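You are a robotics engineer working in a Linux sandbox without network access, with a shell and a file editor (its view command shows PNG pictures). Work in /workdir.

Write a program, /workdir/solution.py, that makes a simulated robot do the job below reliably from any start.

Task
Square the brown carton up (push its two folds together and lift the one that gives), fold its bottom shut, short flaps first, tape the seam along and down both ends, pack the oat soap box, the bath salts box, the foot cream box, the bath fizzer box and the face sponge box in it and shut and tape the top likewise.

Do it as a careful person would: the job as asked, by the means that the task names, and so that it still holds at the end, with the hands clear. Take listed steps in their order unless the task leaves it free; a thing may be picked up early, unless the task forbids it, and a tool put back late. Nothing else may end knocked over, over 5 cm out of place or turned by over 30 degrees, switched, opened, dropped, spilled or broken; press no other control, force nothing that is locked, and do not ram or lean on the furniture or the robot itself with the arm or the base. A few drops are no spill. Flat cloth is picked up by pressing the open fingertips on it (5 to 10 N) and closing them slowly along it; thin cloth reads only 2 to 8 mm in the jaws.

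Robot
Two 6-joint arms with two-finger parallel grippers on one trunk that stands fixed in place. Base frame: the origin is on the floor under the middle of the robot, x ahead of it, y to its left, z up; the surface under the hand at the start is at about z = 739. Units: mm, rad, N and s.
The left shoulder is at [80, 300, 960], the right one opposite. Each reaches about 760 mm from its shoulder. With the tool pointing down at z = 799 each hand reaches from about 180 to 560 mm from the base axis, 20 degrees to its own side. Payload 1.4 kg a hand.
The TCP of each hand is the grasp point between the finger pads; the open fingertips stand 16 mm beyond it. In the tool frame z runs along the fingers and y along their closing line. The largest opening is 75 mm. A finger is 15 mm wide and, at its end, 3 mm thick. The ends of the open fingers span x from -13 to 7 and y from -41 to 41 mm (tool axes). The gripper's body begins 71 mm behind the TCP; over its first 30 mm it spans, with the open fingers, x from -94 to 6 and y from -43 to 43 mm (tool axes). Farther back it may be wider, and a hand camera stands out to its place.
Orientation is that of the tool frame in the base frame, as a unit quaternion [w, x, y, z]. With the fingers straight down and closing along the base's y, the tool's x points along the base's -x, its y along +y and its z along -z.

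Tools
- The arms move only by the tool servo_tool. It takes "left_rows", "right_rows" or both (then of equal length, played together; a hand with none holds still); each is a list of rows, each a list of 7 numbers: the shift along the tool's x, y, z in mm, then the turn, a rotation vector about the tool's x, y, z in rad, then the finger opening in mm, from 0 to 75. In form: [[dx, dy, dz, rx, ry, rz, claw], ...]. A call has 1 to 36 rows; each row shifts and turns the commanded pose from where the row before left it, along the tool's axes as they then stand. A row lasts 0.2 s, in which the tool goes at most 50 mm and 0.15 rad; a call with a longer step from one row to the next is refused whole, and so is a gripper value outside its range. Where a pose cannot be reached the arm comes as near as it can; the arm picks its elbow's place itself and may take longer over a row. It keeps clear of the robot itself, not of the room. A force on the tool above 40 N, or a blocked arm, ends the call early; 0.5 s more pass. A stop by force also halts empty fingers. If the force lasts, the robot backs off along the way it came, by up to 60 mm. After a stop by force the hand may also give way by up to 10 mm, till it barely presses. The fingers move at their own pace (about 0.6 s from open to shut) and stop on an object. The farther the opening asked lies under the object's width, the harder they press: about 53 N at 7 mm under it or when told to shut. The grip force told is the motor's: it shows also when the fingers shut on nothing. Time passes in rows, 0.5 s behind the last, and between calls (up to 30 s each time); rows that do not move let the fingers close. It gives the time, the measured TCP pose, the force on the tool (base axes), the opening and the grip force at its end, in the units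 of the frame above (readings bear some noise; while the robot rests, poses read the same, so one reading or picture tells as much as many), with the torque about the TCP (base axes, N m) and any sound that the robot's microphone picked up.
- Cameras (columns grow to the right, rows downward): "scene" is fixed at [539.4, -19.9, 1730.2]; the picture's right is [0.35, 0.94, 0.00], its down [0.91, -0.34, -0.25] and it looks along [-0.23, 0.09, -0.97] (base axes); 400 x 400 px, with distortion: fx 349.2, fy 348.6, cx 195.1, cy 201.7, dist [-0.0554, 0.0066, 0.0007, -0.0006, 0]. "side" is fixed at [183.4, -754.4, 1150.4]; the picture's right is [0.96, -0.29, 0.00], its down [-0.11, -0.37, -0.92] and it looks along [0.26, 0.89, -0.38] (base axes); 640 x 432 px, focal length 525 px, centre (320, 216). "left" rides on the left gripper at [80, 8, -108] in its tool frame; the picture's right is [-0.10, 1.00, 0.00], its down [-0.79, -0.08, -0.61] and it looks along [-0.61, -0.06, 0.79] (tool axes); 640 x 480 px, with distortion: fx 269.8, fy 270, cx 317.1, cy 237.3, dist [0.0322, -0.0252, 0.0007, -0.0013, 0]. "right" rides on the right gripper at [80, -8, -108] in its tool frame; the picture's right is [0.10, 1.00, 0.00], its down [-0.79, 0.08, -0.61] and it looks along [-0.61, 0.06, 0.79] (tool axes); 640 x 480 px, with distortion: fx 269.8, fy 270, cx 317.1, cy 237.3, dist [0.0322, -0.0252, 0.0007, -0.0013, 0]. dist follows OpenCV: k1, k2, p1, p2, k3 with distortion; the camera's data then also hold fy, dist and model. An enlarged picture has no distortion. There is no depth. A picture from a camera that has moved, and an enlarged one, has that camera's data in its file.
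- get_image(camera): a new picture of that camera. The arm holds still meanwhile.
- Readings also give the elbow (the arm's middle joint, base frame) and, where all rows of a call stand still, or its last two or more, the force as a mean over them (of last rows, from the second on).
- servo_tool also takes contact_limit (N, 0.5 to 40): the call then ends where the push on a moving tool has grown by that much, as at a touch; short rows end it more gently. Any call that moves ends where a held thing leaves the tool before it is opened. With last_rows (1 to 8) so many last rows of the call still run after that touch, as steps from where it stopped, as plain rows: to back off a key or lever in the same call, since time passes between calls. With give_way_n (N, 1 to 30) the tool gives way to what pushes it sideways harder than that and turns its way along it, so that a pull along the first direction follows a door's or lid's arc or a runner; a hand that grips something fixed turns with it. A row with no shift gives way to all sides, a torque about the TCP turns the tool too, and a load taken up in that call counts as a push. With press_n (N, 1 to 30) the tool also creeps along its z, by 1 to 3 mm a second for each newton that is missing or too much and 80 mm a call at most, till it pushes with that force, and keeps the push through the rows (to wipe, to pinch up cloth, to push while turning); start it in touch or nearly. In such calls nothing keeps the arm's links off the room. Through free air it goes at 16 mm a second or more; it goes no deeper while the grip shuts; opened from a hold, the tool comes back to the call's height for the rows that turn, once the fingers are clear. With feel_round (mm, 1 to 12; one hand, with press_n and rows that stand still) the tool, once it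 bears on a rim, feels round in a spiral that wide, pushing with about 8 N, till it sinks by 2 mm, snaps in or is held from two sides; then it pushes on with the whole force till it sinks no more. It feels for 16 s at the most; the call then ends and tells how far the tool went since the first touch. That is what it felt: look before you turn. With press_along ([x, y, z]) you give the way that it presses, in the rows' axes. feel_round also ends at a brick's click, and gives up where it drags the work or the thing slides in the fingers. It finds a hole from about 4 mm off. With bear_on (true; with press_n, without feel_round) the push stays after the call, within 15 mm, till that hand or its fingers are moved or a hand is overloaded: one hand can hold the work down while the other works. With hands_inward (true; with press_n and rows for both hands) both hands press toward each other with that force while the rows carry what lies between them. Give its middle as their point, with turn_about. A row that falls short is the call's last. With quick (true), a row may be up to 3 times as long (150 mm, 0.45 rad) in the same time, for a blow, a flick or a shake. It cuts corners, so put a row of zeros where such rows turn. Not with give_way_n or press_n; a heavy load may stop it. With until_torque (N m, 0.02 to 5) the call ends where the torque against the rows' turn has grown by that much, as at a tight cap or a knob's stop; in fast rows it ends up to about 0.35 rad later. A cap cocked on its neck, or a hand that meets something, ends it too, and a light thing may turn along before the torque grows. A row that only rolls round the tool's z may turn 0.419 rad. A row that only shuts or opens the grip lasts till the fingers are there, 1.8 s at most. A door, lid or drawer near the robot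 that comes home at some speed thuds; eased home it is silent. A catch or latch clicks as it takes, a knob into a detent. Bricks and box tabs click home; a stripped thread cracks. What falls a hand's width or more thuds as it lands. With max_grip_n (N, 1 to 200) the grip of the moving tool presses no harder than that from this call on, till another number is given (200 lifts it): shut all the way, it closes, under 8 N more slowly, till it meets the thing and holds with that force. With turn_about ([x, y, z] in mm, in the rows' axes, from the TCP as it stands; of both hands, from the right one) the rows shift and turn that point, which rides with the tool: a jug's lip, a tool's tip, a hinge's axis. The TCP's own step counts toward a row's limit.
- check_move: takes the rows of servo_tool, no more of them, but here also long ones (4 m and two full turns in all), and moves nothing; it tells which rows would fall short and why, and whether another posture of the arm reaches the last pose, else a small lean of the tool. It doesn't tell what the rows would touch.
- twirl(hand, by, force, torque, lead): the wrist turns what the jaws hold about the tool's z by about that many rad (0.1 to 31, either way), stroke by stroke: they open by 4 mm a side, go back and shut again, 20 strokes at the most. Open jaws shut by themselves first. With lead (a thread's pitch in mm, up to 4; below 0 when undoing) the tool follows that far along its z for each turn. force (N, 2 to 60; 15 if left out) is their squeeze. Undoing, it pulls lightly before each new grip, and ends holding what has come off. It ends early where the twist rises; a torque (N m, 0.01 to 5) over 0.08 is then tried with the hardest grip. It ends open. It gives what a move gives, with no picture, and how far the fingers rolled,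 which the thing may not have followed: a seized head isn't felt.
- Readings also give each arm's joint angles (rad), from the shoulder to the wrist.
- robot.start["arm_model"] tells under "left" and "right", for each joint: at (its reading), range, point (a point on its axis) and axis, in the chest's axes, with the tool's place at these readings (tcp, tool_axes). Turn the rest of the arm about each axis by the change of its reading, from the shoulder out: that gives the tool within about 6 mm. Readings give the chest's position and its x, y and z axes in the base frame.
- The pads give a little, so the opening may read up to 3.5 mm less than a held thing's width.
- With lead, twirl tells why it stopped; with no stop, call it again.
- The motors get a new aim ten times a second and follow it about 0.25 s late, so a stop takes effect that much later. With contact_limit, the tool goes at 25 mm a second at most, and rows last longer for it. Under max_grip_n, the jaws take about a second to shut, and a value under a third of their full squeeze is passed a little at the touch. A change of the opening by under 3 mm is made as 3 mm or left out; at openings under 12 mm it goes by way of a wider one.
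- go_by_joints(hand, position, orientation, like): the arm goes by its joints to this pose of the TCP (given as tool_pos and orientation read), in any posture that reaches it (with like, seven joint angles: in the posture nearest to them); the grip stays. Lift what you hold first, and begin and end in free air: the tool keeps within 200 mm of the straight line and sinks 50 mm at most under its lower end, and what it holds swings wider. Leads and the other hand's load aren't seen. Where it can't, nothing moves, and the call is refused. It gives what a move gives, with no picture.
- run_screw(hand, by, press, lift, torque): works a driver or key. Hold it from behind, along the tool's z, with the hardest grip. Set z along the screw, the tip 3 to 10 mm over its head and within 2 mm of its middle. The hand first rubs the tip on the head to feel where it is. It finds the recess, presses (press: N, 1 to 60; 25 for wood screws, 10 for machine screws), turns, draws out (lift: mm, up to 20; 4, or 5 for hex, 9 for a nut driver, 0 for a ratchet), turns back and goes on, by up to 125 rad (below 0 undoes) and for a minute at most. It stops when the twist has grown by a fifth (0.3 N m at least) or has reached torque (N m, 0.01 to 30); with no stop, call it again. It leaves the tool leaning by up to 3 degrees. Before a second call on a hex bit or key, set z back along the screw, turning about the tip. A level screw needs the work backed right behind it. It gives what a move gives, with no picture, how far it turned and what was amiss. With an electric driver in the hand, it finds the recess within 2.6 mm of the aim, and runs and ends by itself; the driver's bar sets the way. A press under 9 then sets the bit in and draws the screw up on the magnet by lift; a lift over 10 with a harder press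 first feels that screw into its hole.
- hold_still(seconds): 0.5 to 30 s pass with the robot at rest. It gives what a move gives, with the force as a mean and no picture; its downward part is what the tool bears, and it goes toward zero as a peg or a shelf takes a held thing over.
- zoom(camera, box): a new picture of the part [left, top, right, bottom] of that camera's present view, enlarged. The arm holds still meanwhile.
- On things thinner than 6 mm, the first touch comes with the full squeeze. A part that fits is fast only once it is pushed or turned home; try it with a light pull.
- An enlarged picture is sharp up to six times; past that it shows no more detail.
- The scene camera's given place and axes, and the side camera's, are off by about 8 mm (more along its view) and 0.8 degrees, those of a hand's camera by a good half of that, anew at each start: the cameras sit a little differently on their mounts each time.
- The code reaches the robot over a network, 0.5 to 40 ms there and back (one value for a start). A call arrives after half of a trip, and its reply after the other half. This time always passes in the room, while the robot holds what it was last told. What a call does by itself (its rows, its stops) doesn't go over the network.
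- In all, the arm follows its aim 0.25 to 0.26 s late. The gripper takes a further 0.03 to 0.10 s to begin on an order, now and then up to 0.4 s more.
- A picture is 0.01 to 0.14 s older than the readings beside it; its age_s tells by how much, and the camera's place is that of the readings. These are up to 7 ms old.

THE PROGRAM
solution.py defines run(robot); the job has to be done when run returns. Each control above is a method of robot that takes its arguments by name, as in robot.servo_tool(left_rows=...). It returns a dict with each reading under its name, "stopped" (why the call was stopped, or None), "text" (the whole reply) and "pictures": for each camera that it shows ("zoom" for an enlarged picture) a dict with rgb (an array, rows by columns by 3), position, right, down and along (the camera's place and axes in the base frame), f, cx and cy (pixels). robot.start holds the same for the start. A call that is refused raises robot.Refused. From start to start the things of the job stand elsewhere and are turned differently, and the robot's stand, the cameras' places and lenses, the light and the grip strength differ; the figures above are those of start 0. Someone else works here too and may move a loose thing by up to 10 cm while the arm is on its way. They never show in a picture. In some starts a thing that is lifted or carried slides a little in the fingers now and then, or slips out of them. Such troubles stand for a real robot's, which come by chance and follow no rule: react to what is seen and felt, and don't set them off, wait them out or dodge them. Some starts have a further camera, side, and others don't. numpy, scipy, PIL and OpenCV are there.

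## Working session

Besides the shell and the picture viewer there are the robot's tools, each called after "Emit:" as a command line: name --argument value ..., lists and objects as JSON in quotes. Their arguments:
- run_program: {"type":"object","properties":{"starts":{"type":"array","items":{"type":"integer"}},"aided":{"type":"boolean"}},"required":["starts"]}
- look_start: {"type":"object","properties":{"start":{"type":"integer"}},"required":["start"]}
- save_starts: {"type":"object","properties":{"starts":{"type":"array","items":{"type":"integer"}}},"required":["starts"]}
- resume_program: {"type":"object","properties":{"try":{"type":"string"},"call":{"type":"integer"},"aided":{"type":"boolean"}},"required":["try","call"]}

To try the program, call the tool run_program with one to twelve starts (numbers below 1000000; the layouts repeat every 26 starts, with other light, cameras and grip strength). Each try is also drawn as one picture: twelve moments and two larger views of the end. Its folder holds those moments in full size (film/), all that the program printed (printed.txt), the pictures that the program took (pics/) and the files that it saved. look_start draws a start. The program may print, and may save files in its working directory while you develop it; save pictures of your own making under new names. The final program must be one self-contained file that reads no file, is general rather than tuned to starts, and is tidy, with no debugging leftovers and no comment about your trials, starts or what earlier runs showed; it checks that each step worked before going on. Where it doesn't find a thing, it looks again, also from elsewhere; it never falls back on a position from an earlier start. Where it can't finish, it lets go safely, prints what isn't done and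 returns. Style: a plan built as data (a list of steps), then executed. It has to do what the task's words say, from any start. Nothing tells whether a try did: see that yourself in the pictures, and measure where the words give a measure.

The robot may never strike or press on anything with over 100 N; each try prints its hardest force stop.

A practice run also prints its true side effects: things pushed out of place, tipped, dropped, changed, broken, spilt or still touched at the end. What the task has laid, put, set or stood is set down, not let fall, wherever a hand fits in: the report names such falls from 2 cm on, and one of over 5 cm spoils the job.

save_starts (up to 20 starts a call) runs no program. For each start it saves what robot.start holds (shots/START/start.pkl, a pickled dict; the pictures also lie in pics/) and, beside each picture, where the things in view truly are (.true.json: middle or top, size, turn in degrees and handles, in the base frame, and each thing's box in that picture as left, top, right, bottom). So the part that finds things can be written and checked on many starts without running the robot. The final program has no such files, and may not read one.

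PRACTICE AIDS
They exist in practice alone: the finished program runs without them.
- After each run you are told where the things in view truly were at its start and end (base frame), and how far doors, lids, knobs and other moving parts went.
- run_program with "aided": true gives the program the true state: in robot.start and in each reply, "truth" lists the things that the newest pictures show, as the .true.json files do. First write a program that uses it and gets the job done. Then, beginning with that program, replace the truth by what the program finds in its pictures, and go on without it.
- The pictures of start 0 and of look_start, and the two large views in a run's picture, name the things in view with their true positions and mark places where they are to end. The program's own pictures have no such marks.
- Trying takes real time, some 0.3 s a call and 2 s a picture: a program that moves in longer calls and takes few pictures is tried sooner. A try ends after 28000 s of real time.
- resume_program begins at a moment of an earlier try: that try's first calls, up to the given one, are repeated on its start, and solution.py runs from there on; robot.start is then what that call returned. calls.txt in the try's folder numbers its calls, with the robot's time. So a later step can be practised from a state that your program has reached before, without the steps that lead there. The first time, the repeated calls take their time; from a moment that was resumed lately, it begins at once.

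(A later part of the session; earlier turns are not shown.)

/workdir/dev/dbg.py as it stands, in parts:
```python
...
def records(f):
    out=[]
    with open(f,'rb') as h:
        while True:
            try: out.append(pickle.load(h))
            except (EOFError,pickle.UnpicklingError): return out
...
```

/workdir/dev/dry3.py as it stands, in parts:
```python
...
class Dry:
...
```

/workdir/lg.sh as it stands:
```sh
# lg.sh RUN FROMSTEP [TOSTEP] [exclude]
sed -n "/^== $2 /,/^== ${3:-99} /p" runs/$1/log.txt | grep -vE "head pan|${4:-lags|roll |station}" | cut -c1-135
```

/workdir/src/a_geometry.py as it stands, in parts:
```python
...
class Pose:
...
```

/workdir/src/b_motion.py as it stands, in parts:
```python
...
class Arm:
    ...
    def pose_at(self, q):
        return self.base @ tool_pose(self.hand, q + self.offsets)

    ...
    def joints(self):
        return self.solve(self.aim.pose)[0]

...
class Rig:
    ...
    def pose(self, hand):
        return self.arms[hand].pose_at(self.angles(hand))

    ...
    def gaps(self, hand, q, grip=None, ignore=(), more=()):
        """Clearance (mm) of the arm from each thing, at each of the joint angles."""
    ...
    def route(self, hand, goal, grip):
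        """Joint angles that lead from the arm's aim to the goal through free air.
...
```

```bash
cd /workdir && cat src/g_job.py | tail -n +421
```

```text
    def fold_short(self):
        self.bring(short_foldings)
        self.crease(0)
        self.crease(2)
        self.bring(short_foldings)
        _, paths = self.choose("the short flaps", short_foldings(self.carton)[-1])
        self.approach(paths)
        self.follow(paths, speed=10)
        self.note("in", snap=None)  # DEV
        self.rig.wait(15)
        self.rig.move({h: [Aim(aim.pose, 0) for aim in path[-2:2:-1]] for h, path in paths.items()}, 15)
        self.expect(self.carton._replace(flaps=(90, 0, 90, 0)))
        self.rig.move({h: Aim(arm.aim.pose + 60 * UP, 0) for h, arm in self.rig.arms.items()})
        self.see_carton()
        if min(self.carton.flaps[::2]) < 81:
            raise Failed("a short flap does not stay down")

    def fold_long(self):
        self.bring(closings)
        for k in (1, 3):
            self.crease(k)
            if self.carton.flaps[k] < 34:
                _, paths = self.choose("a long flap", long_foldings(self.carton, 2 - k))
                self.approach(paths)
                self.follow(paths, 1, -2, speed=10, rest=1)
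                self.note("long", snap=None)  # DEV
                self.follow(paths, -2, -1, speed=10)
                self.rig.wait(10)
                self.follow(paths, -1, speed=14)
                self.expect(self.carton.bent(k, 45))
                self.see_carton()
            if self.carton.flaps[k] < 34:
                raise Failed("a long flap has not been folded")

    def turn_over(self):
        if not self.carton.below:
            self.expect(Carton(self.carton.pose @ Pose(ZERO, turn(EX, 180)), below=90, skew=-self.carton.skew))
        while not self.carton.is_upright and self.carton.pose.R[2, 1] > -0.9:
            self.bring(lambda carton: [*rollings(carton), reachings(rolled(carton)[-1])], lambda carton: rolled(carton)[::6])
            first, last = rolled(self.carton)[::6]
            both, others = rollings(first), [first.moved((last.pose.p - first.pose.p) * (1, 1, 0)), rolled(last)[-1]]
            self.carry(both, [self.choose("turning the carton over", way)[0] for way in both], [last, *others])
            self.expect(last, first, *others)
            self.see_carton()
            if abs(self.carton.pose.R[2, 2] - first.pose.R[2, 2]) < 0.5:
                raise Failed("the carton has not rolled over")
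        self.stand(lambda carton: [*placings(carton), *short_foldings(carton)])

    # ------------------------------------------------------------ taping

    def turn_gun(self):
        """Lay the gun crosswise, unless the wrist can already take it the right way round."""
        def has_room(gun):
            (head, handle), own = gun_blocks(gun).values(), ("tape gun", "handle", "tape tray")
            return min(self.room(head, own), self.room(handle, own, 200)) > 22

        as_it_lies = ways(lambda: self.pickings("tape gun", self.gun, "right", TAPING_GRASP))
        if self.rate(as_it_lies, self.rig.blocks)[0] < -0.12:
            guns = (foot @ Pose(-part) for part in (HEEL, HUB * (1, 1, 0))
                    for foot in self.spots("tape gun", vec(27, 24, 29), self.gun @ (part - 25 * EY)))
            self.relay("tape gun", "right", GUN_GRASPS, filter(has_room, guns), [TAPING_GRASP])

    def return_gun(self):
        homes = [self.gun_home @ level(*HUB, yaw) @ Pose(-HUB - back * EX) for back in (0, 15) for yaw in (0, 8, -8)]
        self.relay("tape gun", "right", GUN_GRASPS, homes, GUN_GRASPS)
        if apart(self.gun @ Pose(HUB), self.gun_home @ Pose(HUB)) > 50:
            raise Failed("the tape gun is not at its place")

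    def hold(self):
        """Press the long flaps shut with the left hand."""
        paths = holding(self.carton, *self.choose("holding the flaps", holdings(self.carton), enough=EASY)[0])
        self.approach(paths)
        self.follow(paths, speed=10, rest=2)
        self.note("held", snap=None)  # DEV
        if self.rig.lag("left", paths["left"][-1])[2] < -14:
            raise Failed("the long flaps do not shut")

    def roll(self, stroke):
        """Press the roller on and run it along a stroke; tells whether tape was heard to come off."""
        rig, top, normal = self.rig, self.carton.top @ Pose(self.aside * EY), stroke.normal
        first, last, off = vec(*stroke.first), vec(*stroke.last), vec(normal[0], normal[2], 0)
        press, trim, heard = 5.5 + 1.5 * normal[2], ZERO, len(rig.sounds)
        legs = np.linspace(first, last, 2 + int(norm((last - first)[:2]) / 22 + 0.5))
        self.see_load("right")
        grasp = rig.arms["right"].load.grasp
        o = []  # DEV
        for place, force in ((first + (24, 10, 0) * off, 0), (first, 1), *((leg, press) for leg in legs),
                             (last + 2 * off, 0), (last + 12 * off, 0)):
            aim = gun_aim(top, place, grasp, -force * normal)
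            n = len(rig.sounds)  # DEV
            rig.move({"right": aim._replace(pose=aim.pose + top.R @ trim)}, 7, rest=1)
            lag = rig.lag("right", aim) @ top.R
            trim = np.clip(trim + 0.7 * (lag - normal * (lag @ normal) * (force > 0)), -20, 20)
            o.append("%d,%d,%d" % tuple(((place[0], 0, place[1]) - lag).round()) + "".join(w[0].upper() for w in rig.sounds[n:]))  # DEV
        self.note("roll", option=o[2:])  # DEV
        return rig.sounds[heard:].count("rip") >= len(legs) - 2

    def lay_strip(self, stroke):
        for self.aside in self.aside + vec(0, -16, 16):
            if self.roll(stroke):
                return
        raise Failed("the tape does not stick")

    def tape(self):
        self.bring(tapings)
        rig, top = self.rig, self.carton.top

        def gun_at(place):
            return gun_aim(top, place, rig.arms["right"].load.grasp)

        steady = steadying(top, *self.choose("steadying the carton", steadyings(self.carton)[1])[0])
        self.turn_gun()
        self.take("tape gun", "right", TAPING_GRASP)
        self.hold()
        self.aside = 0
        self.guesses = [self.carton._replace(flaps=(90, angle) * 2) for angle in (90, 45)]
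        rig.travel("right", gun_at(READY))
        self.lay_strip(STRIP[0])
        rig.move({"right": gun_at((-134, 42, 5))}, 10)
        self.lay_strip(STRIP[1])
        rig.shift("left", 60 * UP, speed=12)
        rig.travel("left", steady["left"][0])
        self.lay_strip(STRIP[2])
        rig.move({"right": gun_at((150, 24, 56))}, 10)
        lag = rig.steer("left", steady["left"][1:], 10)
        self.note("steady", option=lag @ top.R)  # DEV
        self.lay_strip(STRIP[3])
        heard = len(rig.sounds)
        for lift in (0, 25, 50):
            if "snap" not in rig.sounds[heard:]:
                rig.move({"right": gun_at(TEAR + lift * EY)}, 15)
        self.note("cut", option=rig.sounds[heard:], snap=None)  # DEV
        rig.move({"left": steady["left"][1::-1]}, 12)
        self.set_down("right", self.gun)
        views = self.eyes.watch(self.carton.pose.p)
        self.see_carton(views)
        bare = bare_spots(views, self.carton)
        self.note("tape", option=100 * bare_spots.contrasts)  # DEV
        if bare:
            raise Failed("the tape is missing in %d places" % bare)
        self.expect(self.carton._replace(flaps=(90,) * 4))

    # ------------------------------------------------------------ packing

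    def make_ready(self, least=0.15):
        """Move the open carton to where the packing hand reaches into it."""
        if any(self.rate(way, enough=least)[0] < least for way in placings(self.carton)):
            self.bring(placings)

    def packings(self, name):
        box, hand, slot, base = self.rig.blocks[name], PACKER, SLOTS[name], self.base(name)

        def whole(lean, tilt, facing, yaw, entry):
            half = np.abs(turn(UP, facing) @ box.half)
            picked = self.pickings(name, box.pose, hand, gift_grasp(box.half, slot, facing, tilt))
            return {hand: picked[hand][::2] + placing(self.carton, half, slot, base, lean, tilt, yaw, entry)[hand]}
        return ways(whole, (12, 5, 0), (0, -8), facings(box.half), (0, 180), (20, 0))

    def fetch(self, name, least):
        """Set a box that is hard to reach down where the packing hand can take it from above."""
        pose, half = self.rig.blocks[name]
        hand, wish = (PACKER, vec(400, 260, 0)) if pose.p[1] > -40 else (OTHER[PACKER], vec(420, 40, 0))
        grasps = [gift_grasp(half, SLOTS[name], facing, *slant) for slant in SLANTS for facing in facings(half)]
        self.relay(name, hand, grasps, self.spots(name, half, wish), grasps[:len(facings(half))], least)

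    @contextlib.contextmanager
    def reaching_in(self, path):
        """Go to the start of a path into the carton and, whatever happens on it, come back the same way."""
        self.approach({PACKER: path})
        try:
            yield
        finally:
            passed = [aim for aim in path[:0:-1] if aim.pose.p[2] > self.rig.pose(PACKER).p[2]]
            self.rig.move({PACKER: [Aim(aim.pose) for aim in passed + path[:1]]}, 20)

    def lower(self, path, slack):
        """Follow a path down into the carton, a little to either side if something is in the way."""
        self.rig.steer(PACKER, path[:-2], 14)
        for across in (0, 6, -6):
            down = shifted(path[-2:], across * self.carton.pose.R[:, 1])
            lag = self.rig.steer(PACKER, [down[0], *down], 14)
            self.note("low", option=lag)  # DEV
            if lag[2] > -slack:
                return
        raise Failed("something is in the way in the carton")

    def pack(self, name):
        rig, hand = self.rig, PACKER
        self.make_ready(-0.05)
        ease = self.rate(self.packings(name), rig.blocks, least=-0.25, enough=0.05)[0]
        if ease < 0.05:
            self.fetch(name, ease + 0.05)
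        (_, tilt, facing, *_), paths = self.choose("packing the " + name, self.packings(name), rig.blocks, 0.12)
        over, _, *path = paths[hand]
        grasp = gift_grasp(rig.blocks[name].half, SLOTS[name], facing, tilt)
        self.take(name, hand, grasp)
        with self.reaching_in(path):
            self.see_load(hand)
            self.lower(shifted(path, path[-1].pose.R @ (grasp.inverse().p - rig.arms[hand].load.centre)), 9)
            self.release(hand, over.grip - 13)
            rig.move({hand: [Aim(aim.pose) for aim in path[-2:0:-1]]}, 14)
            self.see_packed(name, np.abs(turn(UP, facing) @ rig.blocks[name].half), [self.eyes.look(hand)])
            self.note("placed", inside=1)  # DEV

    def gap(self):
        """Where the free strip along the middle of the carton's floor begins and ends."""
        faces = {SLOTS[name].side: pose.p[1] - SLOTS[name].side * half[np.abs(pose.R[1]).argmax()]
                 for name, (pose, half) in self.packed.items()}
        return faces[-1], faces.get(1, 24)

    def spread(self):
        """Open the fingers in the middle of the carton, which slides the boxes to the walls."""
        rig, hand = self.rig, PACKER
        self.make_ready(-0.05)
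        option, paths = self.choose("the gap in the carton", spreadings(self.carton), enough=0.15)
        path = paths[hand]
        with self.reaching_in(path):
            for pushes in range(4):
                rig.move({hand: path[1]}, 14, rest=1)
                views = [self.eyes.look(hand)]
                for name, (pose, half) in self.packed.items():
                    self.see_packed(name, half[np.abs(pose.R).argmax(1)], views)
                self.note("spread", inside=1, option=self.gap())  # DEV
                if np.ptp(self.gap()) > 42 and pushes:
                    return
                across = np.mean(self.gap())
                self.lower(spreading(self.carton, across, *option)[hand][2:], 5.5)
                rig.move({hand: [Aim(path[-1].pose + (1 - t) * across * self.carton.pose.R[:, 1], 39 * t)
                                 for t in (0.35, 0.55, 0.75, 0.88, 1)]}, rest=3)
                rig.move({hand: [Aim(aim.pose, 20) for aim in path[:1:-1]]}, 14)
            raise Failed("the gap between the boxes is too narrow")

    # ------------------------------------------------------------ carrying the plan out

    def recover(self, step):
        """After a failure, bring the hands clear and see how things stand."""
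        self.let_go()
        if self.carton:
            self.see_carton()
            for name in step.things:
                if name in GIFTS:
                    self.see_lost(name)
                    if self.packed and name not in self.packed and not SLOTS[name].under:
                        self.spread()
                else:
                    self.see_gun()

    def attempt(self, step):
        self.rig.doubted, self.chosen = (), []
        for tries in range(6):
            try:
                if tries:
                    self.recover(step)
                if not self.packed.keys() & step.things:
                    step.action(self, *GIFTS.keys() & step.things)
                return True
            except Failed as trouble:
                print("%s: %s" % (step.goal, trouble))
                self.rig.doubted += tuple(map(str, self.chosen))
                self.note("failed", failed=1)  # DEV
        return False


Step = namedtuple("Step", "goal action things", defaults=((),))


def shutting(end):
    return [Step("fold the short %s flaps in" % end, Job.fold_short),
            Step("fold the long %s flaps over them" % end, Job.fold_long),
            Step("tape the %s seam along and down both ends" % end, Job.tape, ["tape gun"])]


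def packing(*names):
    return [Step("pack the " + name, Job.pack, [name]) for name in names]


PLAN = [Step("find the things on the table", Job.survey),
        Step("push the carton's folds together and lift the one that gives", Job.unfold),
        Step("square the carton up", Job.square),
        Step("stand it with its bottom up", Job.stand),
        *shutting("bottom"),
        Step("turn the carton over", Job.turn_over),
        Step("bring it within reach", Job.make_ready),
        *packing("bath salts box"),
        Step("slide it to the wall", Job.spread),
        *packing("oat soap box"),
        Step("slide it to the other wall", Job.spread),
        *packing("foot cream box", "face sponge box", "bath fizzer box"),
        *shutting("top"),
        Step("put the tape gun back", Job.return_gun, ["tape gun"])]


def run(robot):
    job = Job(robot)
    for k, step in enumerate(PLAN):
        if not job.attempt(step):
            print("Not done: " + "; ".join(step.goal for step in PLAN[k:]))
            break
    job.attempt(Step("bring the hands clear", Job.let_go))
```

```bash
cd /workdir && cat src/b_motion.py
```

```text
from a_geometry import *
import sys  # DEV

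# ---------------------------------------------------------------- motion

Aim = namedtuple("Aim", "pose grip force near", defaults=(None, ZERO, ()))
Aim.__doc__ = """A tool pose, the finger opening, the force to put on the work there,
and the blocks that nothing but shut fingertips may touch."""
Load = namedtuple("Load", "names grasp balls weight centre contact")
Load.__doc__ = """What a hand carries: the names of its blocks, the tool's pose on it, and in the
tool frame the balls that fill it, its weight's centre and the point that does the work."""
NO_LOAD = Load((), Pose(), np.zeros((0, 4)), 0, ZERO, TIP)
DOWN = axes(-UP, -EX)
TURNS = [turn(UP, way) @ turn(EY, -lean) @ turn(UP, roll - way) @ DOWN
         for lean in range(0, 76, 15)
         for way in np.linspace(0, 360, max(1, round(22 * sin(lean))), endpoint=False)
         for roll in range(0, 360, 30)]
PARKED = vec(0.1, -0.7, 2.1, 1.15, 1.57, 0)


def tip_at(point, R):
    return Pose(point - R @ TIP, R)


def shifted(path, by):
    return [aim._replace(pose=aim.pose + by) for aim in path]


class Arm:
    """One arm. Its poses are true ones; its joint angles and its command are the motors'."""

    def __init__(self, hand):
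        self.hand = hand
        self.base, self.offsets = Pose(), np.zeros(6)
        self.aim = self.command = None
        self.load, self.push, self.astray = NO_LOAD, ZERO, False

    def pose_at(self, q):
        return self.base @ tool_pose(self.hand, q + self.offsets)

    def solve(self, pose):
        """Joint angles for a pose, and how far (rad) they are from any limit."""
        q, margin = joints(self.hand, self.base.inverse() @ pose)
        q -= self.offsets
        return q, min(margin, *(q - JOINT_LOW).tolist(), *(JOINT_HIGH - q).tolist())

    def joints(self):
        return self.solve(self.aim.pose)[0]

    def yielding(self, aim):
        """The joint angles under whose command the soft joints come to rest at the aim."""
        q = self.solve(aim.pose)[0]
        torque = joint_torque(self.hand, q + self.offsets, self.load.contact, aim.force)
        torque += joint_torque(self.hand, q + self.offsets, self.load.centre, UP * self.load.weight)
        return np.clip(q + torque / JOINT_STIFFNESS, JOINT_LOW, JOINT_HIGH)

    def balls(self, q, grip=None):
        grip = self.aim.grip if grip is None else grip
        carried = np.vstack([hand_balls(self.hand, grip), self.load.balls])
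        balls = arm_balls(self.hand, np.atleast_2d(q) + self.offsets, carried)
        balls[..., :3] = self.base @ balls[..., :3]
        return balls


class Rig:
    """The robot, its last readings and the blocks that its arms keep clear of."""

    berth, doubted, panels = 10, (), ()

    def __init__(self, robot):
        self.robot = robot
        self.reading = robot.start
        self.arms = {h: Arm(h) for h in SIDE}
        self.blocks = {}
        self.sounds = []
        self.random = np.random.default_rng(0)
        self.take_stock()

    def take_stock(self, *hands):
        """Take the measured poses for the commanded ones, till those can be set anew."""
        for h in hands or SIDE:
            arm = self.arms[h]
            arm.command, arm.astray = self.read_pose(h), True
            arm.aim = Aim(self.pose(h), 0 if arm.load.weight else min(75, max(0, self.width(h))))

    def read_pose(self, hand):
        w, x, y, z = self.reading[hand + "_orientation"]
        return Pose(self.reading[hand + "_tool_pos"], Rotation.from_quat([x, y, z, w]).as_matrix())

    def angles(self, hand):
        return joints(hand, self.read_pose(hand))[0]

    def pose(self, hand):
        return self.arms[hand].pose_at(self.angles(hand))

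    def width(self, hand):
        return self.reading[hand + "_width"]

    def force(self, hand):
        return vec(*self.reading.get(hand + "_mean force", self.reading[hand + "_force"]))

    def wait(self, seconds):
        self.reading = self.robot.hold_still(seconds=seconds)

    def move(self, paths, speed=25, rest=0):
        """Lead the hands through lists of aims, together, at so many mm a row."""
        paths = {h: [p] if isinstance(p, Aim) else p for h, p in paths.items()}
        tracks = {h: [self.arms[h].aim] for h in paths}
        for i in range(max(map(len, paths.values()))):
            legs, count = {}, 1
            for h, path in paths.items():
                a, b = tracks[h][-1], path[min(i, len(path) - 1)]
                legs[h] = a, b
                contact = self.arms[h].load.contact
                count = max(count, norm(b.pose.p - a.pose.p) / speed, norm(b.force - a.force) / 4,
                            norm(b.pose @ contact - a.pose @ contact) / speed,
                            norm(turn_vector(a.pose.R.T @ b.pose.R)) / min(0.13, speed / 150))
            count = int(np.ceil(count - 1e-6))
            for h, (a, b) in legs.items():
                pivot = Pose(self.arms[h].load.contact)
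                tracks[h] += [Aim((a.pose @ pivot).toward(b.pose @ pivot, t) @ pivot.inverse(),
                                  a.grip if b.grip is None else b.grip,
                                  a.force + (b.force - a.force) * t)
                              for t in np.arange(1, count + 1) / count]
        steps = [{h: track[k] for h, track in tracks.items()}
                 for k in range(1, len(tracks[next(iter(tracks))]))]
        self.play(steps + steps[-1:] * rest)

    def play(self, steps, **options):
        rows, origins = {h: [] for h in steps[0]}, []
        for k, step in enumerate(steps):
            commands = {h: tool_pose(h, self.arms[h].yielding(aim)) for h, aim in step.items()}
            jumps = [self.arms[h].command.inverse() @ c for h, c in commands.items()]
            count = 1 + int(max(max(norm(j.p) / 49, norm(turn_vector(j.R)) / 0.147) for j in jumps))
            origins += [k] * count
            for h, aim in step.items():
                arm = self.arms[h]
                first = arm.command
                for t in np.arange(1, count + 1) / count:
                    command = first.toward(commands[h], t)
                    row = arm.command.inverse() @ command
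                    rows[h].append([float(v) for v in (*row.p, *turn_vector(row.R), aim.grip)])
                    arm.command, arm.aim, arm.push = command, aim, aim.force
        aims = {h: arm.aim for h, arm in self.arms.items()}
        for k in range(0, len(origins), 36):
            self.reading = self.robot.servo_tool(**{h + "_rows": r[k:k + 36] for h, r in rows.items()}, **options)
            self.sounds += re.findall(r"\w+", str(self.reading.get("heard", "")))
            self.berth = min(20, self.berth + 3 * ("meet the robot's body" in self.reading["text"]))
            trouble = self.reading["stopped"]
            for h, arm in self.arms.items():
                arm.astray |= h + " hand out of reach" in self.reading["text"]
                if arm.load.weight and (self.width(h) < 12 or h + " hand): the held thing left" in str(trouble)):
                    trouble, arm.load = "the %s has slipped from the fingers" % arm.load.names[0], NO_LOAD
            if self.reading["stopped"]:
                self.take_stock()
            if idle := re.search(r"row (\d+).*the held thing left", str(trouble)):
                rest = [{**aims, **step} for step in steps[origins[k + int(idle[1]) - 1]:]]
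                self.move(rest[0], 10)
                return self.play(rest, **options)
            if trouble:
                raise Failed(trouble)

    def resync(self, hand):
        """A stop or a row that falls short changes the robot's command; bring that back to the one kept here."""
        arm = self.arms[hand]
        off = norm(arm.aim.pose.p - self.pose(hand).p)
        if arm.astray or off > 9:
            x, y, z, w = Rotation.from_matrix(arm.command.R).as_quat().tolist()
            try:
                self.reading = self.robot.go_by_joints(hand=hand, position=arm.command.p.tolist(),
                                                       orientation=[w, x, y, z])
                self.syncs = getattr(self, "syncs", []) + [(hand[0], arm.astray, round(off), round(norm(arm.aim.pose.p - self.pose(hand).p)))]  # DEV
                arm.astray = False
            except self.robot.Refused:
                print("  >> refused", hand, arm.astray, round(off), str(sys.exc_info()[1])[:80])  # DEV
                if arm.astray or off > 22:
                    self.take_stock(hand)

    def shift(self, hand, by, **options):
        aim = self.arms[hand].aim
        self.move({hand: Aim(aim.pose + by, aim.grip)}, **options)

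    def grip(self, hand, opening, force=200):
        self.play([{hand: self.arms[hand].aim._replace(grip=opening)}] * 3, max_grip_n=force)

    def lag(self, hand, aim):
        contact = self.arms[hand].load.contact
        return aim.pose @ contact - self.pose(hand) @ contact

    def steer(self, hand, path, speed, limit=28):
        """Follow a path aim by aim, making up for where the soft arm comes to rest; gives the last lag."""
        trim = ZERO
        for aim in path:
            self.move({hand: aim._replace(pose=aim.pose + trim)}, speed, rest=1)
            lag = self.lag(hand, aim)
            if norm(lag) > limit:
                raise Failed("the %s hand has met something on its way" % hand)
            push = aim.force / max(norm(aim.force), 1)
            trim = np.clip(trim + 0.7 * (lag - push * (lag @ push)), -12, 12)
        return lag

    def lead(self, paths, speed):
        """Follow paths with a thing between both hands' tips, squeezing along the line between them."""
        trims, swing = {h: ZERO for h in SIDE}, np.eye(3)
        for pair in zip(*(paths[h] for h in SIDE)):
            aims = dict(zip(SIDE, pair))
            self.move({h: aim._replace(pose=aim.pose + trims[h], force=swing @ aim.force)
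                       for h, aim in aims.items()}, speed, rest=1)
            lags = {h: self.lag(h, aim) * (1, 1, 0) for h, aim in aims.items()}
            line = pair[0].pose @ TIP - pair[1].pose @ TIP
            askew = lags["left"] - lags["right"]
            trims = {h: np.clip(trims[h] + 0.5 * (lags[h] - s * unit(line) * (askew @ unit(line)) / 2), -30, 30)
                     for h, s in SIDE.items()}
            swing = turn(UP, heading(line - askew) - heading(line))
            self.lags = getattr(self, "lags", [])[-20:] + ["%d,%d/%d,%d" % (*lags["left"][:2], *lags["right"][:2])]  # DEV
            if max(map(norm, lags.values())) > 45 or askew @ unit(line) > 24:
                raise Failed("the fingertips have slipped")

    def gaps(self, hand, q, grip=None, ignore=(), more=()):
        """Clearance (mm) of the arm from each thing, at each of the joint angles."""
        balls = self.arms[hand].balls(q, grip)
        ignore = (*ignore, *self.arms[hand].load.names)
        blocks = [*ROBOT_BLOCKS, *more, *(b for name, b in self.blocks.items() if name not in ignore)]
        gaps = [block_gap(balls, block) for block in blocks]
        gaps.append(block_gap(balls[:, :-LINK_BALLS], Block(Pose(SHOULDER * (1, SIDE[hand], 1)), vec(55, 55, 55))))
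        if "other arm" not in ignore:
            other = self.arms[OTHER[hand]]
            gaps.append(ball_gap(balls, other.balls(other.joints())) - 10)
        return np.array(gaps)

    def ease(self, paths, ignore=(), beat=-np.inf):
        """How easily the paths can be followed; below zero they cannot.

        An ignored other arm is taken to be on its own path, or else parked.
        """
        score, angles = 1, {}
        for h, path in paths.items():
            angles[h] = []
            for aim in path:
                q, margin = self.arms[h].solve(aim.pose)
                score = min(score, margin - 0.05)
                if score <= beat:
                    return score
                angles[h].append(q)
        for h, path in paths.items():
            for aim, q in zip(path, angles[h]):
                if aim.near and score > beat:
                    balls = self.arms[h].balls(q, aim.grip)[:, 0 if aim.grip else FINGERTIP_BALLS:]
                    score = min(score, *(block_gap(balls, block)[0] / 25 for block in aim.near))
        if score <= beat:
            return score
        grips = {h: max(a.grip or 0 for a in path) for h, path in paths.items()}
        commands = {h: [(self.arms[h].yielding(aim) if aim.force.any() else q) - self.arms[h].offsets
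                        for aim, q in zip(path, angles[h])] for h, path in paths.items()}
        balls = {h: arm.balls(angles[h] + commands[h], grips[h]) if h in paths else arm.balls(PARKED)
                 for h, arm in self.arms.items()}
        if "other arm" in ignore:
            score = min(score, (ball_gap(*balls.values()).min() - 8) / 50)
        for h in paths:
            score = min(score, self.gaps(h, angles[h], grips[h], ignore).min() / 60,
                        (block_gap(balls[h], ROBOT_BLOCKS[0]).min() - self.berth) / 30)
        return score

    def best(self, make, options, ignore=(), enough=np.inf, least=-np.inf):
        """The easiest of the paths that make(*option) gives: (ease, option, paths).

        An option that has just failed counts as barely possible, and as less with each failure.
        """
        best = (least, None, None)
        for option in options:
            paths = make(*option)
            score = self.ease(paths, ignore, best[0]) if paths else least
            if self.doubted and score > best[0] and str(option) in self.doubted:
                score = min(score, 0.1) - 0.04 * self.doubted.count(str(option))
            if score > best[0]:
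                best = (score, option, paths)
            if score >= enough:
                break
        return best

    def route(self, hand, goal, grip):
        """Joint angles that lead from the arm's aim to the goal through free air.

        Near either end the arm may be about as close to each thing as it is there.
        """
        arm = self.arms[hand]
        first = arm.joints()
        ends = np.array([first, goal])
        weight = vec(450, 450, 400, 250, 200, 130) + 150 * bool(arm.load.weight > 3)
        gaps = functools.partial(self.gaps, hand, grip=grip, more=self.panels)
        end_gaps = gaps(ends)

        def margin(q):
            return arm.solve(arm.pose_at(q))[1]

        def free(a, b, room):
            q = np.linspace(a, b, int(norm((b - a) * weight) / 20) + 2)
            away = norm((q[:, None] - ends) * weight)
            needed = np.minimum(room, (end_gaps[:, None] - 3 + 0.1 * away).min(2))
            return (all((gaps(q[k::3]) >= needed[:, k::3]).all() for k in (1, 0, 2)[:len(q)])
                    and min(map(margin, q)) > min(0.2, *map(margin, ends)) - 0.1)

        def length(way):
            return norm(np.diff(way, axis=0) * weight).sum()

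        low, high = JOINT_LOW + vec(.2, .8, .7, .25, .3, .25), JOINT_HIGH - vec(.2, .2, .2, .25, .3, .25)
        for room, spread in ((35, 0.5), (25, 0.8), (15, 1.2), (8, 1.2)):
            ways = [ends]
            for _ in range(300):
                size = spread * self.random.uniform(0.2, 1)
                common = self.random.normal(0, size, 6)
                shares = [(0.5,), (0.1, 0.9), (0, 1), (0.1,), (0.9,)][self.random.integers(5)]
                vias = [first + (goal - first) * t + common + self.random.normal(0, size / 3, 6)
                        for t in shares]
                ways.append(np.array([first, *np.clip(vias, low, high), goal]))
            for way in sorted(ways, key=length):
                if all(free(a, b, room) for a, b in zip(way, way[1:])):
                    return way
        raise Failed("no free way for the %s arm" % hand)

    def travel(self, hand, aim, speed=40):
        """Go to an aim round everything known."""
        self.resync(hand)
        arm = self.arms[hand]
        grip = arm.aim.grip if aim.grip is None else aim.grip
        way = self.route(hand, arm.solve(aim.pose)[0], grip)
        for a, b in zip(way, way[1:]):
            p, R, _ = forward(hand, np.linspace(a, b, 9))
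            rows = max(norm(np.diff(p + R @ arm.load.contact, axis=0)).max() / speed,
                       norm(np.diff(p, axis=0)).max() / speed,
                       norm(turn_vector(np.swapaxes(R[:-1], 1, 2) @ R[1:])).max() / 0.125,
                       np.abs(b - a).max() / 8 / 0.2) * 8.4
            self.move({hand: [Aim(arm.pose_at(q), grip) for q in np.linspace(a, b, int(rows) + 2)[1:]]}, speed, rest=1)
            self.resync(hand)

    def park(self, *hands):
        for h in hands or SIDE:
            if norm(self.arms[h].joints() - PARKED) > 0.02:
                self.travel(h, Aim(self.arms[h].pose_at(PARKED)))

    def withdraw(self):
        """Ease off whatever the hands press on, and raise them till they are clear."""
        paths = {}
        for h, arm in self.arms.items():
            paths[h] = [Aim(arm.aim.pose + -15 * arm.push / max(norm(arm.push), 1), arm.aim.grip)]
            while len(paths[h]) < 11 and self.gaps(h, arm.solve(paths[h][-1].pose)[0], None, ["other arm"]).min() < 15:
                higher = paths[h][-1].pose.back(8) + 14 * UP
                if arm.solve(higher)[1] < 0:
                    break
                paths[h].append(Aim(higher, arm.aim.grip))
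        self.move(paths, 12)
```

```bash
cd /workdir && sh lg.sh 122_start140 0 | head -20; ls runs/122_start140 runs/122_start140/pics; cat runs/122_start140/calls.txt | head -20; grep -c "held thing left" runs/122_*/log.txt
```

```text
== 0 find the things on (1 s, #1)
find the things on the table: no free way for the left arm
  tips [675]
#4 L e[0 0 0] F[0 0 0] w75 R e[-3  0  0] F[0 0 0] w75 
find the things on the table: no free way for the left arm
  tips [673, 657, 139]
#9 L e[ 0 -1  0] F[ 0  0 -1] w75 R e[-3  0  0] F[ 0 -1  0] w75 
find the things on the table: no free way for the left arm
  tips [673, 657, 139]
#14 L e[ 0 -1  0] F[ 0  0 -1] w75 R e[-3  0  0] F[0 0 0] w75 
find the things on the table: no free way for the left arm
  tips [673, 657, 139]
#19 L e[ 0 -1  0] F[-1  0 -1] w75 R e[-3  0  0] F[0 0 0] w75 
find the things on the table: no free way for the left arm
  tips [673, 657, 139]
#24 L e[ 0 -1  0] F[ 0  0 -1] w75 R e[-3  0  0] F[0 0 0] w75 
find the things on the table: no free way for the left arm
  tips [673, 657, 139]
#29 L e[ 0 -1  0] F[ 0 -1  0] w75 R e[-3  0  0] F[0 0 0] w75 
STOPPED
runs/122_start140:
calls.txt
film
film.png
log.txt
pics
printed.txt
solution.py
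state3.pkl
views.pkl

runs/122_start140/pics:
000_left.json
000_left.png
000_right.json
000_right.png
000_scene.json
000_scene.png
000_side.json
000_side.png
006_scene.json
006_scene.png
007_scene.json
007_scene.png
008_left.json
008_left.png
009_right.json
009_right.png
011_scene.json
011_scene.png
012_scene.json
012_scene.png
013_left.json
013_left.png
014_right.json
014_right.png
016_scene.json
016_scene.png
017_scene.json
017_scene.png
018_left.json
018_left.png
019_right.json
019_right.png
021_scene.json
021_scene.png
022_scene.json
022_scene.png
023_left.json
023_left.png
024_right.json
024_right.png
026_scene.json
026_scene.png
027_scene.json
027_scene.png
028_left.json
028_left.png
029_right.json
029_right.png
031_scene.json
031_scene.png
032_scene.json
032_scene.png
033_left.json
033_left.png
034_right.json
034_right.png
1 1.1 s hold_still
2 1.8 s go_by_joints
3 4.7 s servo_tool
4 5.4 s go_by_joints
5 7.2 s get_image
6 7.2 s get_image
7 7.3 s get_image
8 7.3 s get_image
9 8.4 s servo_tool
10 10.5 s get_image
11 10.5 s get_image
12 10.5 s get_image
13 10.6 s get_image
14 11.3 s servo_tool
15 13.1 s get_image
16 13.1 s get_image
17 13.1 s get_image
18 13.2 s get_image
19 13.9 s servo_tool
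20 15.8 s get_image
runs/122_start128/log.txt:0
runs/122_start129/log.txt:1
runs/122_start130/log.txt:0
runs/122_start132/log.txt:1
runs/122_start133/log.txt:1
runs/122_start134/log.txt:0
runs/122_start140/log.txt:0
runs/122_start141/log.txt:0
runs/122_start145/log.txt:1
runs/122_start147/log.txt:1
runs/122_start149/log.txt:1
runs/122_start153/log.txt:0
```

```bash
cd /workdir && cat dev/st.py dev/dry3.py dev/plan.py lg.sh at.sh go.sh dryl.sh
```

```text
import sys,os; os.environ['DRY']='1'; sys.path.insert(0,'/workdir/dev')
from dry3 import *
def state(run,k=-1):
    """a dry job from a saved state of a run"""
    key,b,T=records('/workdir/runs/%s/state3.pkl'%run)[k]; d=Dry(int(run.split('start')[1])); d.saved=pickle.loads(b); r=d.saved['rig'].reading; j=DryJob(d); j.rig.reading=r; j.T=T; return j
import json
from f3 import draw,crop
def view(j,run,name):
    """a calibrated view of a run's picture (only its own hand is masked)"""
    f='/workdir/runs/%s/pics/%s'%(run,name); d=json.load(open(f+'.json')); d=d.get('camera',d); d['rgb']=tools.rd(f+'.png'); c=name.split('_')[1].replace('zoom','scene'); e=j.eyes
    v=View(c,d,np.array([[0,0,-5000,1.]]))
    if c in SIDE: q=e.angles(v); v.pose=j.rig.arms[c].pose_at(q)@e.mounts[c]; v.balls=j.rig.arms[c].balls(q,70)[0]
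    v.pose=v.pose@e.slips[c]; return v.masked()
"""dry3.py STARTS(comma) step step ...: offline run from a calibrated survey"""
import sys,os; os.environ['DRY']='1'; sys.path[:0]=['/workdir/dev','/workdir','/workdir/src']
from devjob import *
import tools,traceback
import g_job
g_job.bare_spots=lambda *a:0; g_job.bare_spots.contrasts=0
class Refused(Exception): pass
class Dry:
    Refused=Refused
    def __init__(s,n): s.S=s.start=tools.load(n%26); s.t=0; s.saved=None; s.seen=set()
    def rep(s,**k):
        r=dict(s.S,text='clock:',pictures={},clock=s.t,stopped=None); r.update(k)
        for h,a in s.rig.arms.items():
            P=tool_pose(h,a.joints()); q=Rotation.from_matrix(P.R).as_quat(); F=a.aim.force
            r[h+'_tool_pos']=list(P.p); r[h+'_orientation']=[q[3],*q[:3]]; r[h+'_width']=max(a.aim.grip,22 if a.load.weight else 3); r[h+'_force']=list(-F)
        return r
    def servo_tool(s,max_grip_n=None,**k):
        s.t+=.2*max(len(v) for v in k.values())+.5
        for h,a in s.rig.arms.items():
            m=a.solve(a.aim.pose)[1]; B=[k for k,b in [*enumerate(ROBOT_BLOCKS),*s.rig.blocks.items()] if k not in('carton','table','tape gun','handle',*GIFTS) and block_gap(a.balls(a.joints()),b)[0]<3]
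            w=(h,*[f.lineno for f in traceback.extract_stack() if 'g_job' in f.filename])
            if h+'_rows' in k and (m<.01 or B) and w not in s.seen: print('  !',w,'margin %.2f'%m,B); s.seen.add(w)
        if max_grip_n:
            h=list(k)[0][:-5]; a=s.rig.arms[h].aim; B=[b for n,b in s.rig.blocks.items() if n in GIFTS and norm(b.pose.p-a.pose.p)<40]
            if not B and a.grip==0: return s.rep()|{h+'_width':22}
            if B and a.grip==0: return s.rep()|{h+'_width':2*B[0].half[np.abs(a.pose.R[:,1]@B[0].pose.R).argmax()]}
        return s.rep()
    def hold_still(s,seconds): s.t+=seconds; return s.rep()
    def go_by_joints(s,**k): return s.rep()
    def get_image(s,camera): return s.rep(pictures={camera:s.S['pictures'][camera]})
    def zoom(s,camera,box): return s.rep(pictures={'zoom':s.S['pictures'][camera]})
class DryJob(Dev):
    rnd=None
    def noise(s,mm,deg): return vec(*s.rnd.normal(0,(mm,mm,deg))) if s.rnd else ZERO
    def carry(s,*a): Job.carry(s,*a); s.stir=3
    def set_down(s,hand,pose):
        name=s.rig.arms[hand].load.names[0]; Job.set_down(s,hand,pose); x,y,a=s.noise(5,1.5); s.mark(name,pose@level(x,y,0,a))
    def see_gun(s,views=None): s.mark('tape gun',s.gun)
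    def see_gift(s,name,views=None): pass
    def see_load(s,*a): return True
    def roll(s,*a): return Job.roll(s,*a) or 1
    def see_packed(s,n,box,views=None): s.packed[n]=Block(Pose((0,50*SLOTS[n].side,-25)),GIFTS[n]/2); s.rig.blocks.pop(n,0)
    def see_carton(s,views=None): views or s.eyes.watch(s.carton.pose.p); k=getattr(s,'stir',1); s.stir=1; s.expect(s.carton.moved(s.noise(1.7*k,.5*k)))
def world(n):
    f='/workdir/cal/w%d.pkl'%n
    if not os.path.exists(f) and n>12:
        d=pickle.loads(records(sorted(glob.glob('/workdir/runs/*_start%d/state3.pkl'%n))[-1])[1][1]); B=d['rig'].blocks
        V=records(sorted(glob.glob('/workdir/runs/*_start%d/views.pkl'%n))[-1])[0]; B['table']=d['table']=tb=find_table(V[1],d['height']); B['wall']=Block(tb.pose@Pose((0,tb.half[1]+200,0)),vec(1500,200,1500))
        pickle.dump((B,dict(table=tb,height=d['height'],gun=d['gun'],gun_home=d['gun'],gifts={k:B[k].pose for k in GIFTS},flat=d['carton'].flat)),open(f,'wb'))
    if not os.path.exists(f):
        if n<13: V,T,e,z,m=pickle.load(open('/workdir/cal/%d.pkl'%n,'rb'))
        else:
            S=tools.load(n); T=tools.truth(n); z=T['brown carton']['foot_top_z'][0]; rg=Rig(Dry(n)); bl=np.vstack([a.balls(a.joints())[0] for a in rg.arms.values()]); V=[View(c,S['pictures'][c],bl).masked() for c in ('scene','scene','left','right')]
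        tb=find_table(V,z); P=lambda k:level(*T[k]['centre'],T[k]['yaw'])
        B={'table':tb,'leaflet':find_leaflet(V[1:4]+V[10:12]+V[18:],tb),'wall':Block(tb.pose@Pose((0,tb.half[1]+200,0)),vec(1500,200,1500))}
        for k in ('gift tray','tape tray'): B[k]=Block(P(k),vec(*T[k]['size'])/2)
        G=T['red tape gun']; gun=level(*G['handles'][0],G['yaw'])@Pose((233,-33,0))
        pickle.dump((B,dict(table=tb,height=z,gun=gun,gun_home=gun,gifts={k:P(k) for k in GIFTS},flat=P('brown carton')@Pose((75,0,z+7-T['brown carton']['centre'][2])))),open(f,'wb'))
    return pickle.load(open(f,'rb'))
def job(n):
    j=DryJob(Dry(n)); j.rig.blocks,d=world(n%26); j.__dict__.update(d); j.expect(lying(j.flat,0)); j.see_gun()
    for k in GIFTS: j.rig.blocks[k]=Block(j.gifts[k],GIFTS[k]/2)
    if n>25:
        r=j.rnd=np.random.default_rng(n); j.rig.random=np.random.default_rng(n); B=j.rig.blocks; dz=r.uniform(-9,9)+740-j.height
        for k in B: B[k]=Block(B[k].pose+dz*UP+r.normal(0,8 if k=='leaflet' else 2,3)*(1,1,0),B[k].half)
        j.table=B['table']; j.height+=dz; j.gun=j.gun_home=j.gun+dz*UP; j.see_gun(); j.expect(lying(j.flat+dz*UP,0))
        for a in j.rig.arms.values(): a.offsets=np.radians(r.uniform(-1,1,6)*(.5,.5,.5,3.5,3,3))
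    for a in j.rig.arms.values(): a.aim=Aim(a.pose_at(PARKED),75); a.command=a.aim.pose
    return j
if __name__=='__main__':
    for n in map(int,sys.argv[1].split(',')):
        print('#####',n); j=job(n)
        try: j.do(*(list(map(int,sys.argv[2:])) or [1]),tries=1)
        except Stop: pass
def why(rig,paths,ignore=('carton','table')):
    for h,P in paths.items():
        o=[]
        for a in P:
            q,m=rig.arms[h].solve(a.pose); b=rig.arms[h].balls(q,a.grip); lim=np.minimum(q-JOINT_LOW,JOINT_HIGH-q)
            C=[(m-.05,'j%d'%lim.argmin() if lim.min()<=m else 'reach')]+[(block_gap(b[:,6:],k)[0]/25,'near%d'%i) for i,k in enumerate(a.near)]+[(block_gap(b,k)[0]/60,str(n)[:6]) for n,k in [*enumerate(ROBOT_BLOCKS),*rig.blocks.items()] if n not in ignore]
            o.append('%.2f:%s'%min(C))
        print('   ',h,*o)
from st import *
def top(j,extra=(),f='/workdir/v/a.png',k=0.55):
    im=np.full((int(1150*k),int(1700*k),3),255,np.uint8); P=lambda p:(int((850-p[1])*k),int((1100-p[0])*k))
    for x in range(0,1100,100): cv2.line(im,P((x,850)),P((x,-850)),(230,230,230)); cv2.putText(im,str(x),P((x,850)),0,.35,(0,0,0))
    for y in range(-800,801,100): cv2.line(im,P((1100,y)),P((-50,y)),(230,230,230)); cv2.putText(im,str(y),P((1075,y)),0,.35,(0,0,0))
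    def box(b,c):
        C=b.pose@(np.array(list(itertools.product((-1,1),repeat=3)))*b.half); H=cv2.convexHull(np.array([P(p) for p in C])); cv2.polylines(im,[H],True,c,1)
    for b in [*j.rig.blocks.values(),*ROBOT_BLOCKS]: box(b,(0,0,0))
    for e,c in extra:
        if isinstance(e,Block): box(e,c)
        else: cv2.line(im,P(e[0]),P(e[1]),c); cv2.circle(im,P(e[0]),2,c)
    cv2.imwrite(f,im[:,:,::-1])
# lg.sh RUN FROMSTEP [TOSTEP] [exclude]
sed -n "/^== $2 /,/^== ${3:-99} /p" runs/$1/log.txt | grep -vE "head pan|${4:-lags|roll |station}" | cut -c1-135
# at.sh RUN STEP : call number to resume from
t=$(grep "^== $2 " runs/$1/log.txt | sed 's/.*(\([0-9]*\) s.*/\1/'); awk -v t=$t '$4=="hold_still" && $2>t-1.2 && $2<t+1.2 {n=$1} END {print n}' runs/$1/calls.txt
echo $1 >> /workdir/resumes.txt
cat > /workdir/solution.py <<F
import sys; sys.path.insert(0,'/workdir/dev')
from devjob import *
def run(robot): logged(robot,$1)
F
# dryl.sh "LIST" [first last]
L=$1; shift; rm -f /tmp/dry_*.txt
echo $L | tr ' ' '\n' | xargs -P2 -I{} sh -c "python3 dev/dry3.py {} $* > /tmp/dry_{}.txt 2>&1"
cat /tmp/dry_*.txt | python3 drysum.py
```

```bash
cd /workdir/dev && cat > park0.py <<'E'
from st import *
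import time
bad=0
for n in range(26):
    d=Dry(n); rig=Rig(d)
    rig.blocks = {"table": Block(Pose((900, 0, 750)), vec(750, 1200, 80)),
                      "leaflet": Block(Pose((800, 0, 850)), vec(240, 900, 400)),
                      "wall": Block(Pose((400, 580, 1000)), vec(900, 200, 900))}
    o=[]
    for h in ('right','left'):
        a=rig.arms[h]; g=rig.gaps(h,np.array([a.joints(),PARKED]),75)
        try: w=rig.route(h,PARKED,75); o.append('%s %d %s'%(h,len(w),g[:,0].round().astype(int)))
        except Failed as e: o.append('%s FAIL %s %s'%(h,g.round().T,a.joints().round(2)))
        a.aim=Aim(a.pose_at(PARKED),75)
    print(n,rig.pose('left').p.round(),*o)
E
python3 park0.py; cd ..; grep "held thing left" runs/122_*/log.txt | cut -c1-230
```

```text
0 [366. 307. 954.] right 2 [ 85 124 106 168 315 221 194] left 3 [ 93 222 107  51  14 157 483]
1 [366. 253. 942.] right 2 [ 92 182  96 111 415 167 227] left 4 [ 92 216  95  53  46 154 439]
2 [298. 152. 975.] right 2 [ 88 174  99 104 379 197  83] left 3 [ 95 187 129 127  56 133 321]
3 [309. 128. 960.] right 2 [ 90 178 112 107 395 187  71] left 3 [ 94 184 114 119  60 147 305]
4 [308. 128. 986.] right 2 [ 91 182 103 110 413 170  91] left 3 [ 94 184 139 118  60 159 299]
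5 [323. 294. 948.] right 2 [ 85 126 101 168 299 235 168] left 3 [ 95 218 101  93  27 116 468]
6 [308. 123. 953.] right 2 [ 90 202 107  61 482 168 158] left 3 [ 93 182 106 116  62 151 300]
7 [381. 305. 948.] right 2 [ 86 126 133 168 294 247 179] left 3 [ 91 223 102  35  16 171 481]
8 [ 306.  251. 1022.] right 2 [ 85 125  99 169 293 240  99] left 4 [ 96 214 176 113  45 145 411]
9 [323.  83. 960.] right 2 [ 95 212 113  98 550 118 184] left 3 [ 90 177 114 107  69 189 265]
10 [284. 400. 962.] right 2 [ 83 124 114 172 262 269 235] left 2 [ 96 226 115 136 -79 101 498]
11 [307. 128. 993.] right 2 [ 93 182 110 114 429 159 107] left 3 [ 94 183 147 119  60 163 297]
12 [328. 264. 980.] right 2 [ 85 123 104 167 337 202 164] left 3 [ 95 215 134  92  44 132 432]
13 [295. 263. 956.] right 2 [ 87 125 108 167 317 220 155] left 4 [ 96 215 109 124  43  93 433]
14 [304. 139. 985.] right 2 [ 90 178 110 107 396 186  83] left 3 [ 94 184 139 123  58 149 307]
15 [371. 239. 950.] right 2 [ 84 123 104 168 340 199 157] left 4 [ 92 215 104  46  48 162 425]
16 [281. 277. 997.] right 2 [ 87 123 109 168 345 196 185] left 3 [ 96 215 150 136  41 110 437]
17 [273. 414. 982.] right 2 [ 83 124 120 172 268 265 243] left 2 [ 96 227 136 149 -94 113 499]
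18 [329. 217. 984.] right 2 [ 84 166 108 101 343 228 125] left 4 [ 95 210 138  90  49 139 387]
19 [241. 374. 975.] right 2 [ 84 125 107 172 267 264 214] left 2 [ 74 211 128 178 -55  75 495]
20 [309. 127. 959.] right 2 [ 92 182 112 113 420 166  92] left 3 [ 93 183 113 117  61 150 303]
21 [ 328.  220. 1005.] right 2 [ 84 121 114 170 365 180 145] left 4 [ 95 211 158  91  49 150 386]
22 [308. 127. 951.] right 2 [ 91 179 104 108 402 179  74] left 3 [ 94 183 105 118  61 146 304]
23 [289. 388. 965.] right 2 [ 83 125  96 170 278 252 231] left 2 [ 96 225 118 131 -68 101 497]
24 [305. 250. 951.] right 2 [ 84 122 105 168 349 191 169] left 4 [ 96 214 105 112  45 101 422]
25 [301. 145. 992.] right 2 [ 91 182 134 110 411 181 103] left 3 [ 95 185 146 124  57 149 311]
runs/122_start129/log.txt:  >> stopped in row 7 (right hand): the held thing left the tool; the commanded pose is now the measured one
runs/122_start132/log.txt:  >> stopped in row 5 (right hand): the held thing left the tool; the commanded pose is now the measured one
runs/122_start133/log.txt:  >> stopped in row 5 (right hand): the held thing left the tool; the commanded pose is now the measured one
runs/122_start145/log.txt:  >> stopped in row 7 (right hand): the held thing left the tool; the commanded pose is now the measured one
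runs/122_start147/log.txt:  >> stopped in row 4 (right hand): the held thing left the tool; the commanded pose is now the measured one
runs/122_start149/log.txt:  >> stopped in row 3 (right hand): the held thing left the tool; the commanded pose is now the measured one
```

```bash
cd /workdir/dev && cat > park1.py <<'E'
from st import *
key,b,T=records('/workdir/runs/122_start140/state3.pkl')[0]; d=pickle.loads(b); rig=d['rig']
rig.blocks = {"table": Block(Pose((900, 0, 750)), vec(750, 1200, 80)),
                      "leaflet": Block(Pose((800, 0, 850)), vec(240, 900, 400)),
                      "wall": Block(Pose((400, 580, 1000)), vec(900, 200, 900))}
a=rig.arms['right']; a.aim=Aim(a.pose_at(PARKED),75)
a=rig.arms['left']; print(rig.pose('left').p, a.joints())
print(rig.gaps('left',np.linspace(a.joints(),PARKED,12),75).round().T)
E
python3 park1.py; grep -B8 -A3 "held thing left" ../runs/122_start129/log.txt | cut -c1-150;  grep -B4 -A3 "held thing left" ../runs/122_start149/log.txt | cut -c1-150
```

```text
[158.4 546.6 998.5] [-1.   0.   1.7  1.4  1.6 -1. ]
[[  96.  237.  152.  291. -226.  146.  513.]
 [  96.  227.  158.  269. -223.  134.  506.]
 [  96.  211.  163.  252. -190.  126.  498.]
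 [  95.  199.  167.  240. -156.  120.  493.]
 [  94.  190.  171.  233. -126.  117.  489.]
 [  93.  185.  175.  231. -100.  112.  487.]
 [  91.  184.  178.  232.  -75.   97.  488.]
 [  89.  186.  182.  238.  -50.   85.  493.]
 [  87.  193.  185.  247.  -27.   76.  498.]
 [  84.  202.  187.  259.   -4.   69.  477.]
 [  81.  215.  186.  267.   16.   63.  456.]
 [  78.  218.  186.  277.   25.   56.  437.]]
#84 shut L e[-11 -10   2] F[ 6 19  4] w0 R e[0 5 3] F[ -8 -16   7] w13 c[ 452 -145  756] az69 w0 th2.0 
   saw carton 461,-119 az68 sk54.1 f1,-2,-1,-1 q66,31,31,39,32,26 | err -3,1,0 a-0.6 sk54.7 f0,0,0,0
== 2 square the carton up (201 s, #97)
  squaring 0.25 (-16 30 0.4) 
  squaring 0.75 (0 42 0.2) 
#102 square L e[-12  -8   4] F[1 3 2] w0 R e[-1  1 -1] F[-1 -1  2] w56 c[486 -65 829] az69 w0 th96.4 
  span  230 
#104 span L e[-12  -8   4] F[1 3 0] w0 R e[-5 -3 -5] F[ 0 -2 13] w62 c[486 -65 830] az69 w0 th97.2 lb3
  >> stopped in row 7 (right hand): the held thing left the tool; the commanded pose is now the measured one
#111 over L e[0 0 1] F[-1  0  1] w0 R e[-12  -5  -5] F[-3 -4 10] w61 c[521  15 806] az70 w0 th135.0 
   saw carton 504,-33 az70 sk-2.8 f1,1,-1,0 q63,33,28,26,21,30 | err -2,-1,-1 a-0.3 sk-2.4 f1,0,0,0
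== 3 stand it with its (255 s, #122)
  squaring 0.31 (-10 42 0.6) 
#92 square L e[ 7 -2  4] F[-1  3  4] w0 R e[-6  5  2] F[1 0 0] w56 c[431 156 824] az121 w0 th97.2 
  span  231 
#94 span L e[ 7 -2  4] F[-2  4  1] w0 R e[-3 -5 -6] F[ 3 -2 13] w62 c[430 156 824] az120 w0 th97.4 
  >> stopped in row 3 (right hand): the held thing left the tool; the commanded pose is now the measured one
#102 over L e[ 0  0 -2] F[ 0  0 -1] w0 R e[ -6  -9 -10] F[ 2 -5 10] w61 c[381 238 801] az119 w0 th135.0 
   saw carton 407,196 az119 sk-1.6 f1,-2,-1,2 q56,31,24,26,32,27 | err 1,0,-4 a0.1 sk-2.4 f0,-99,0,0
== 3 stand it with its (236 s, #113)
```

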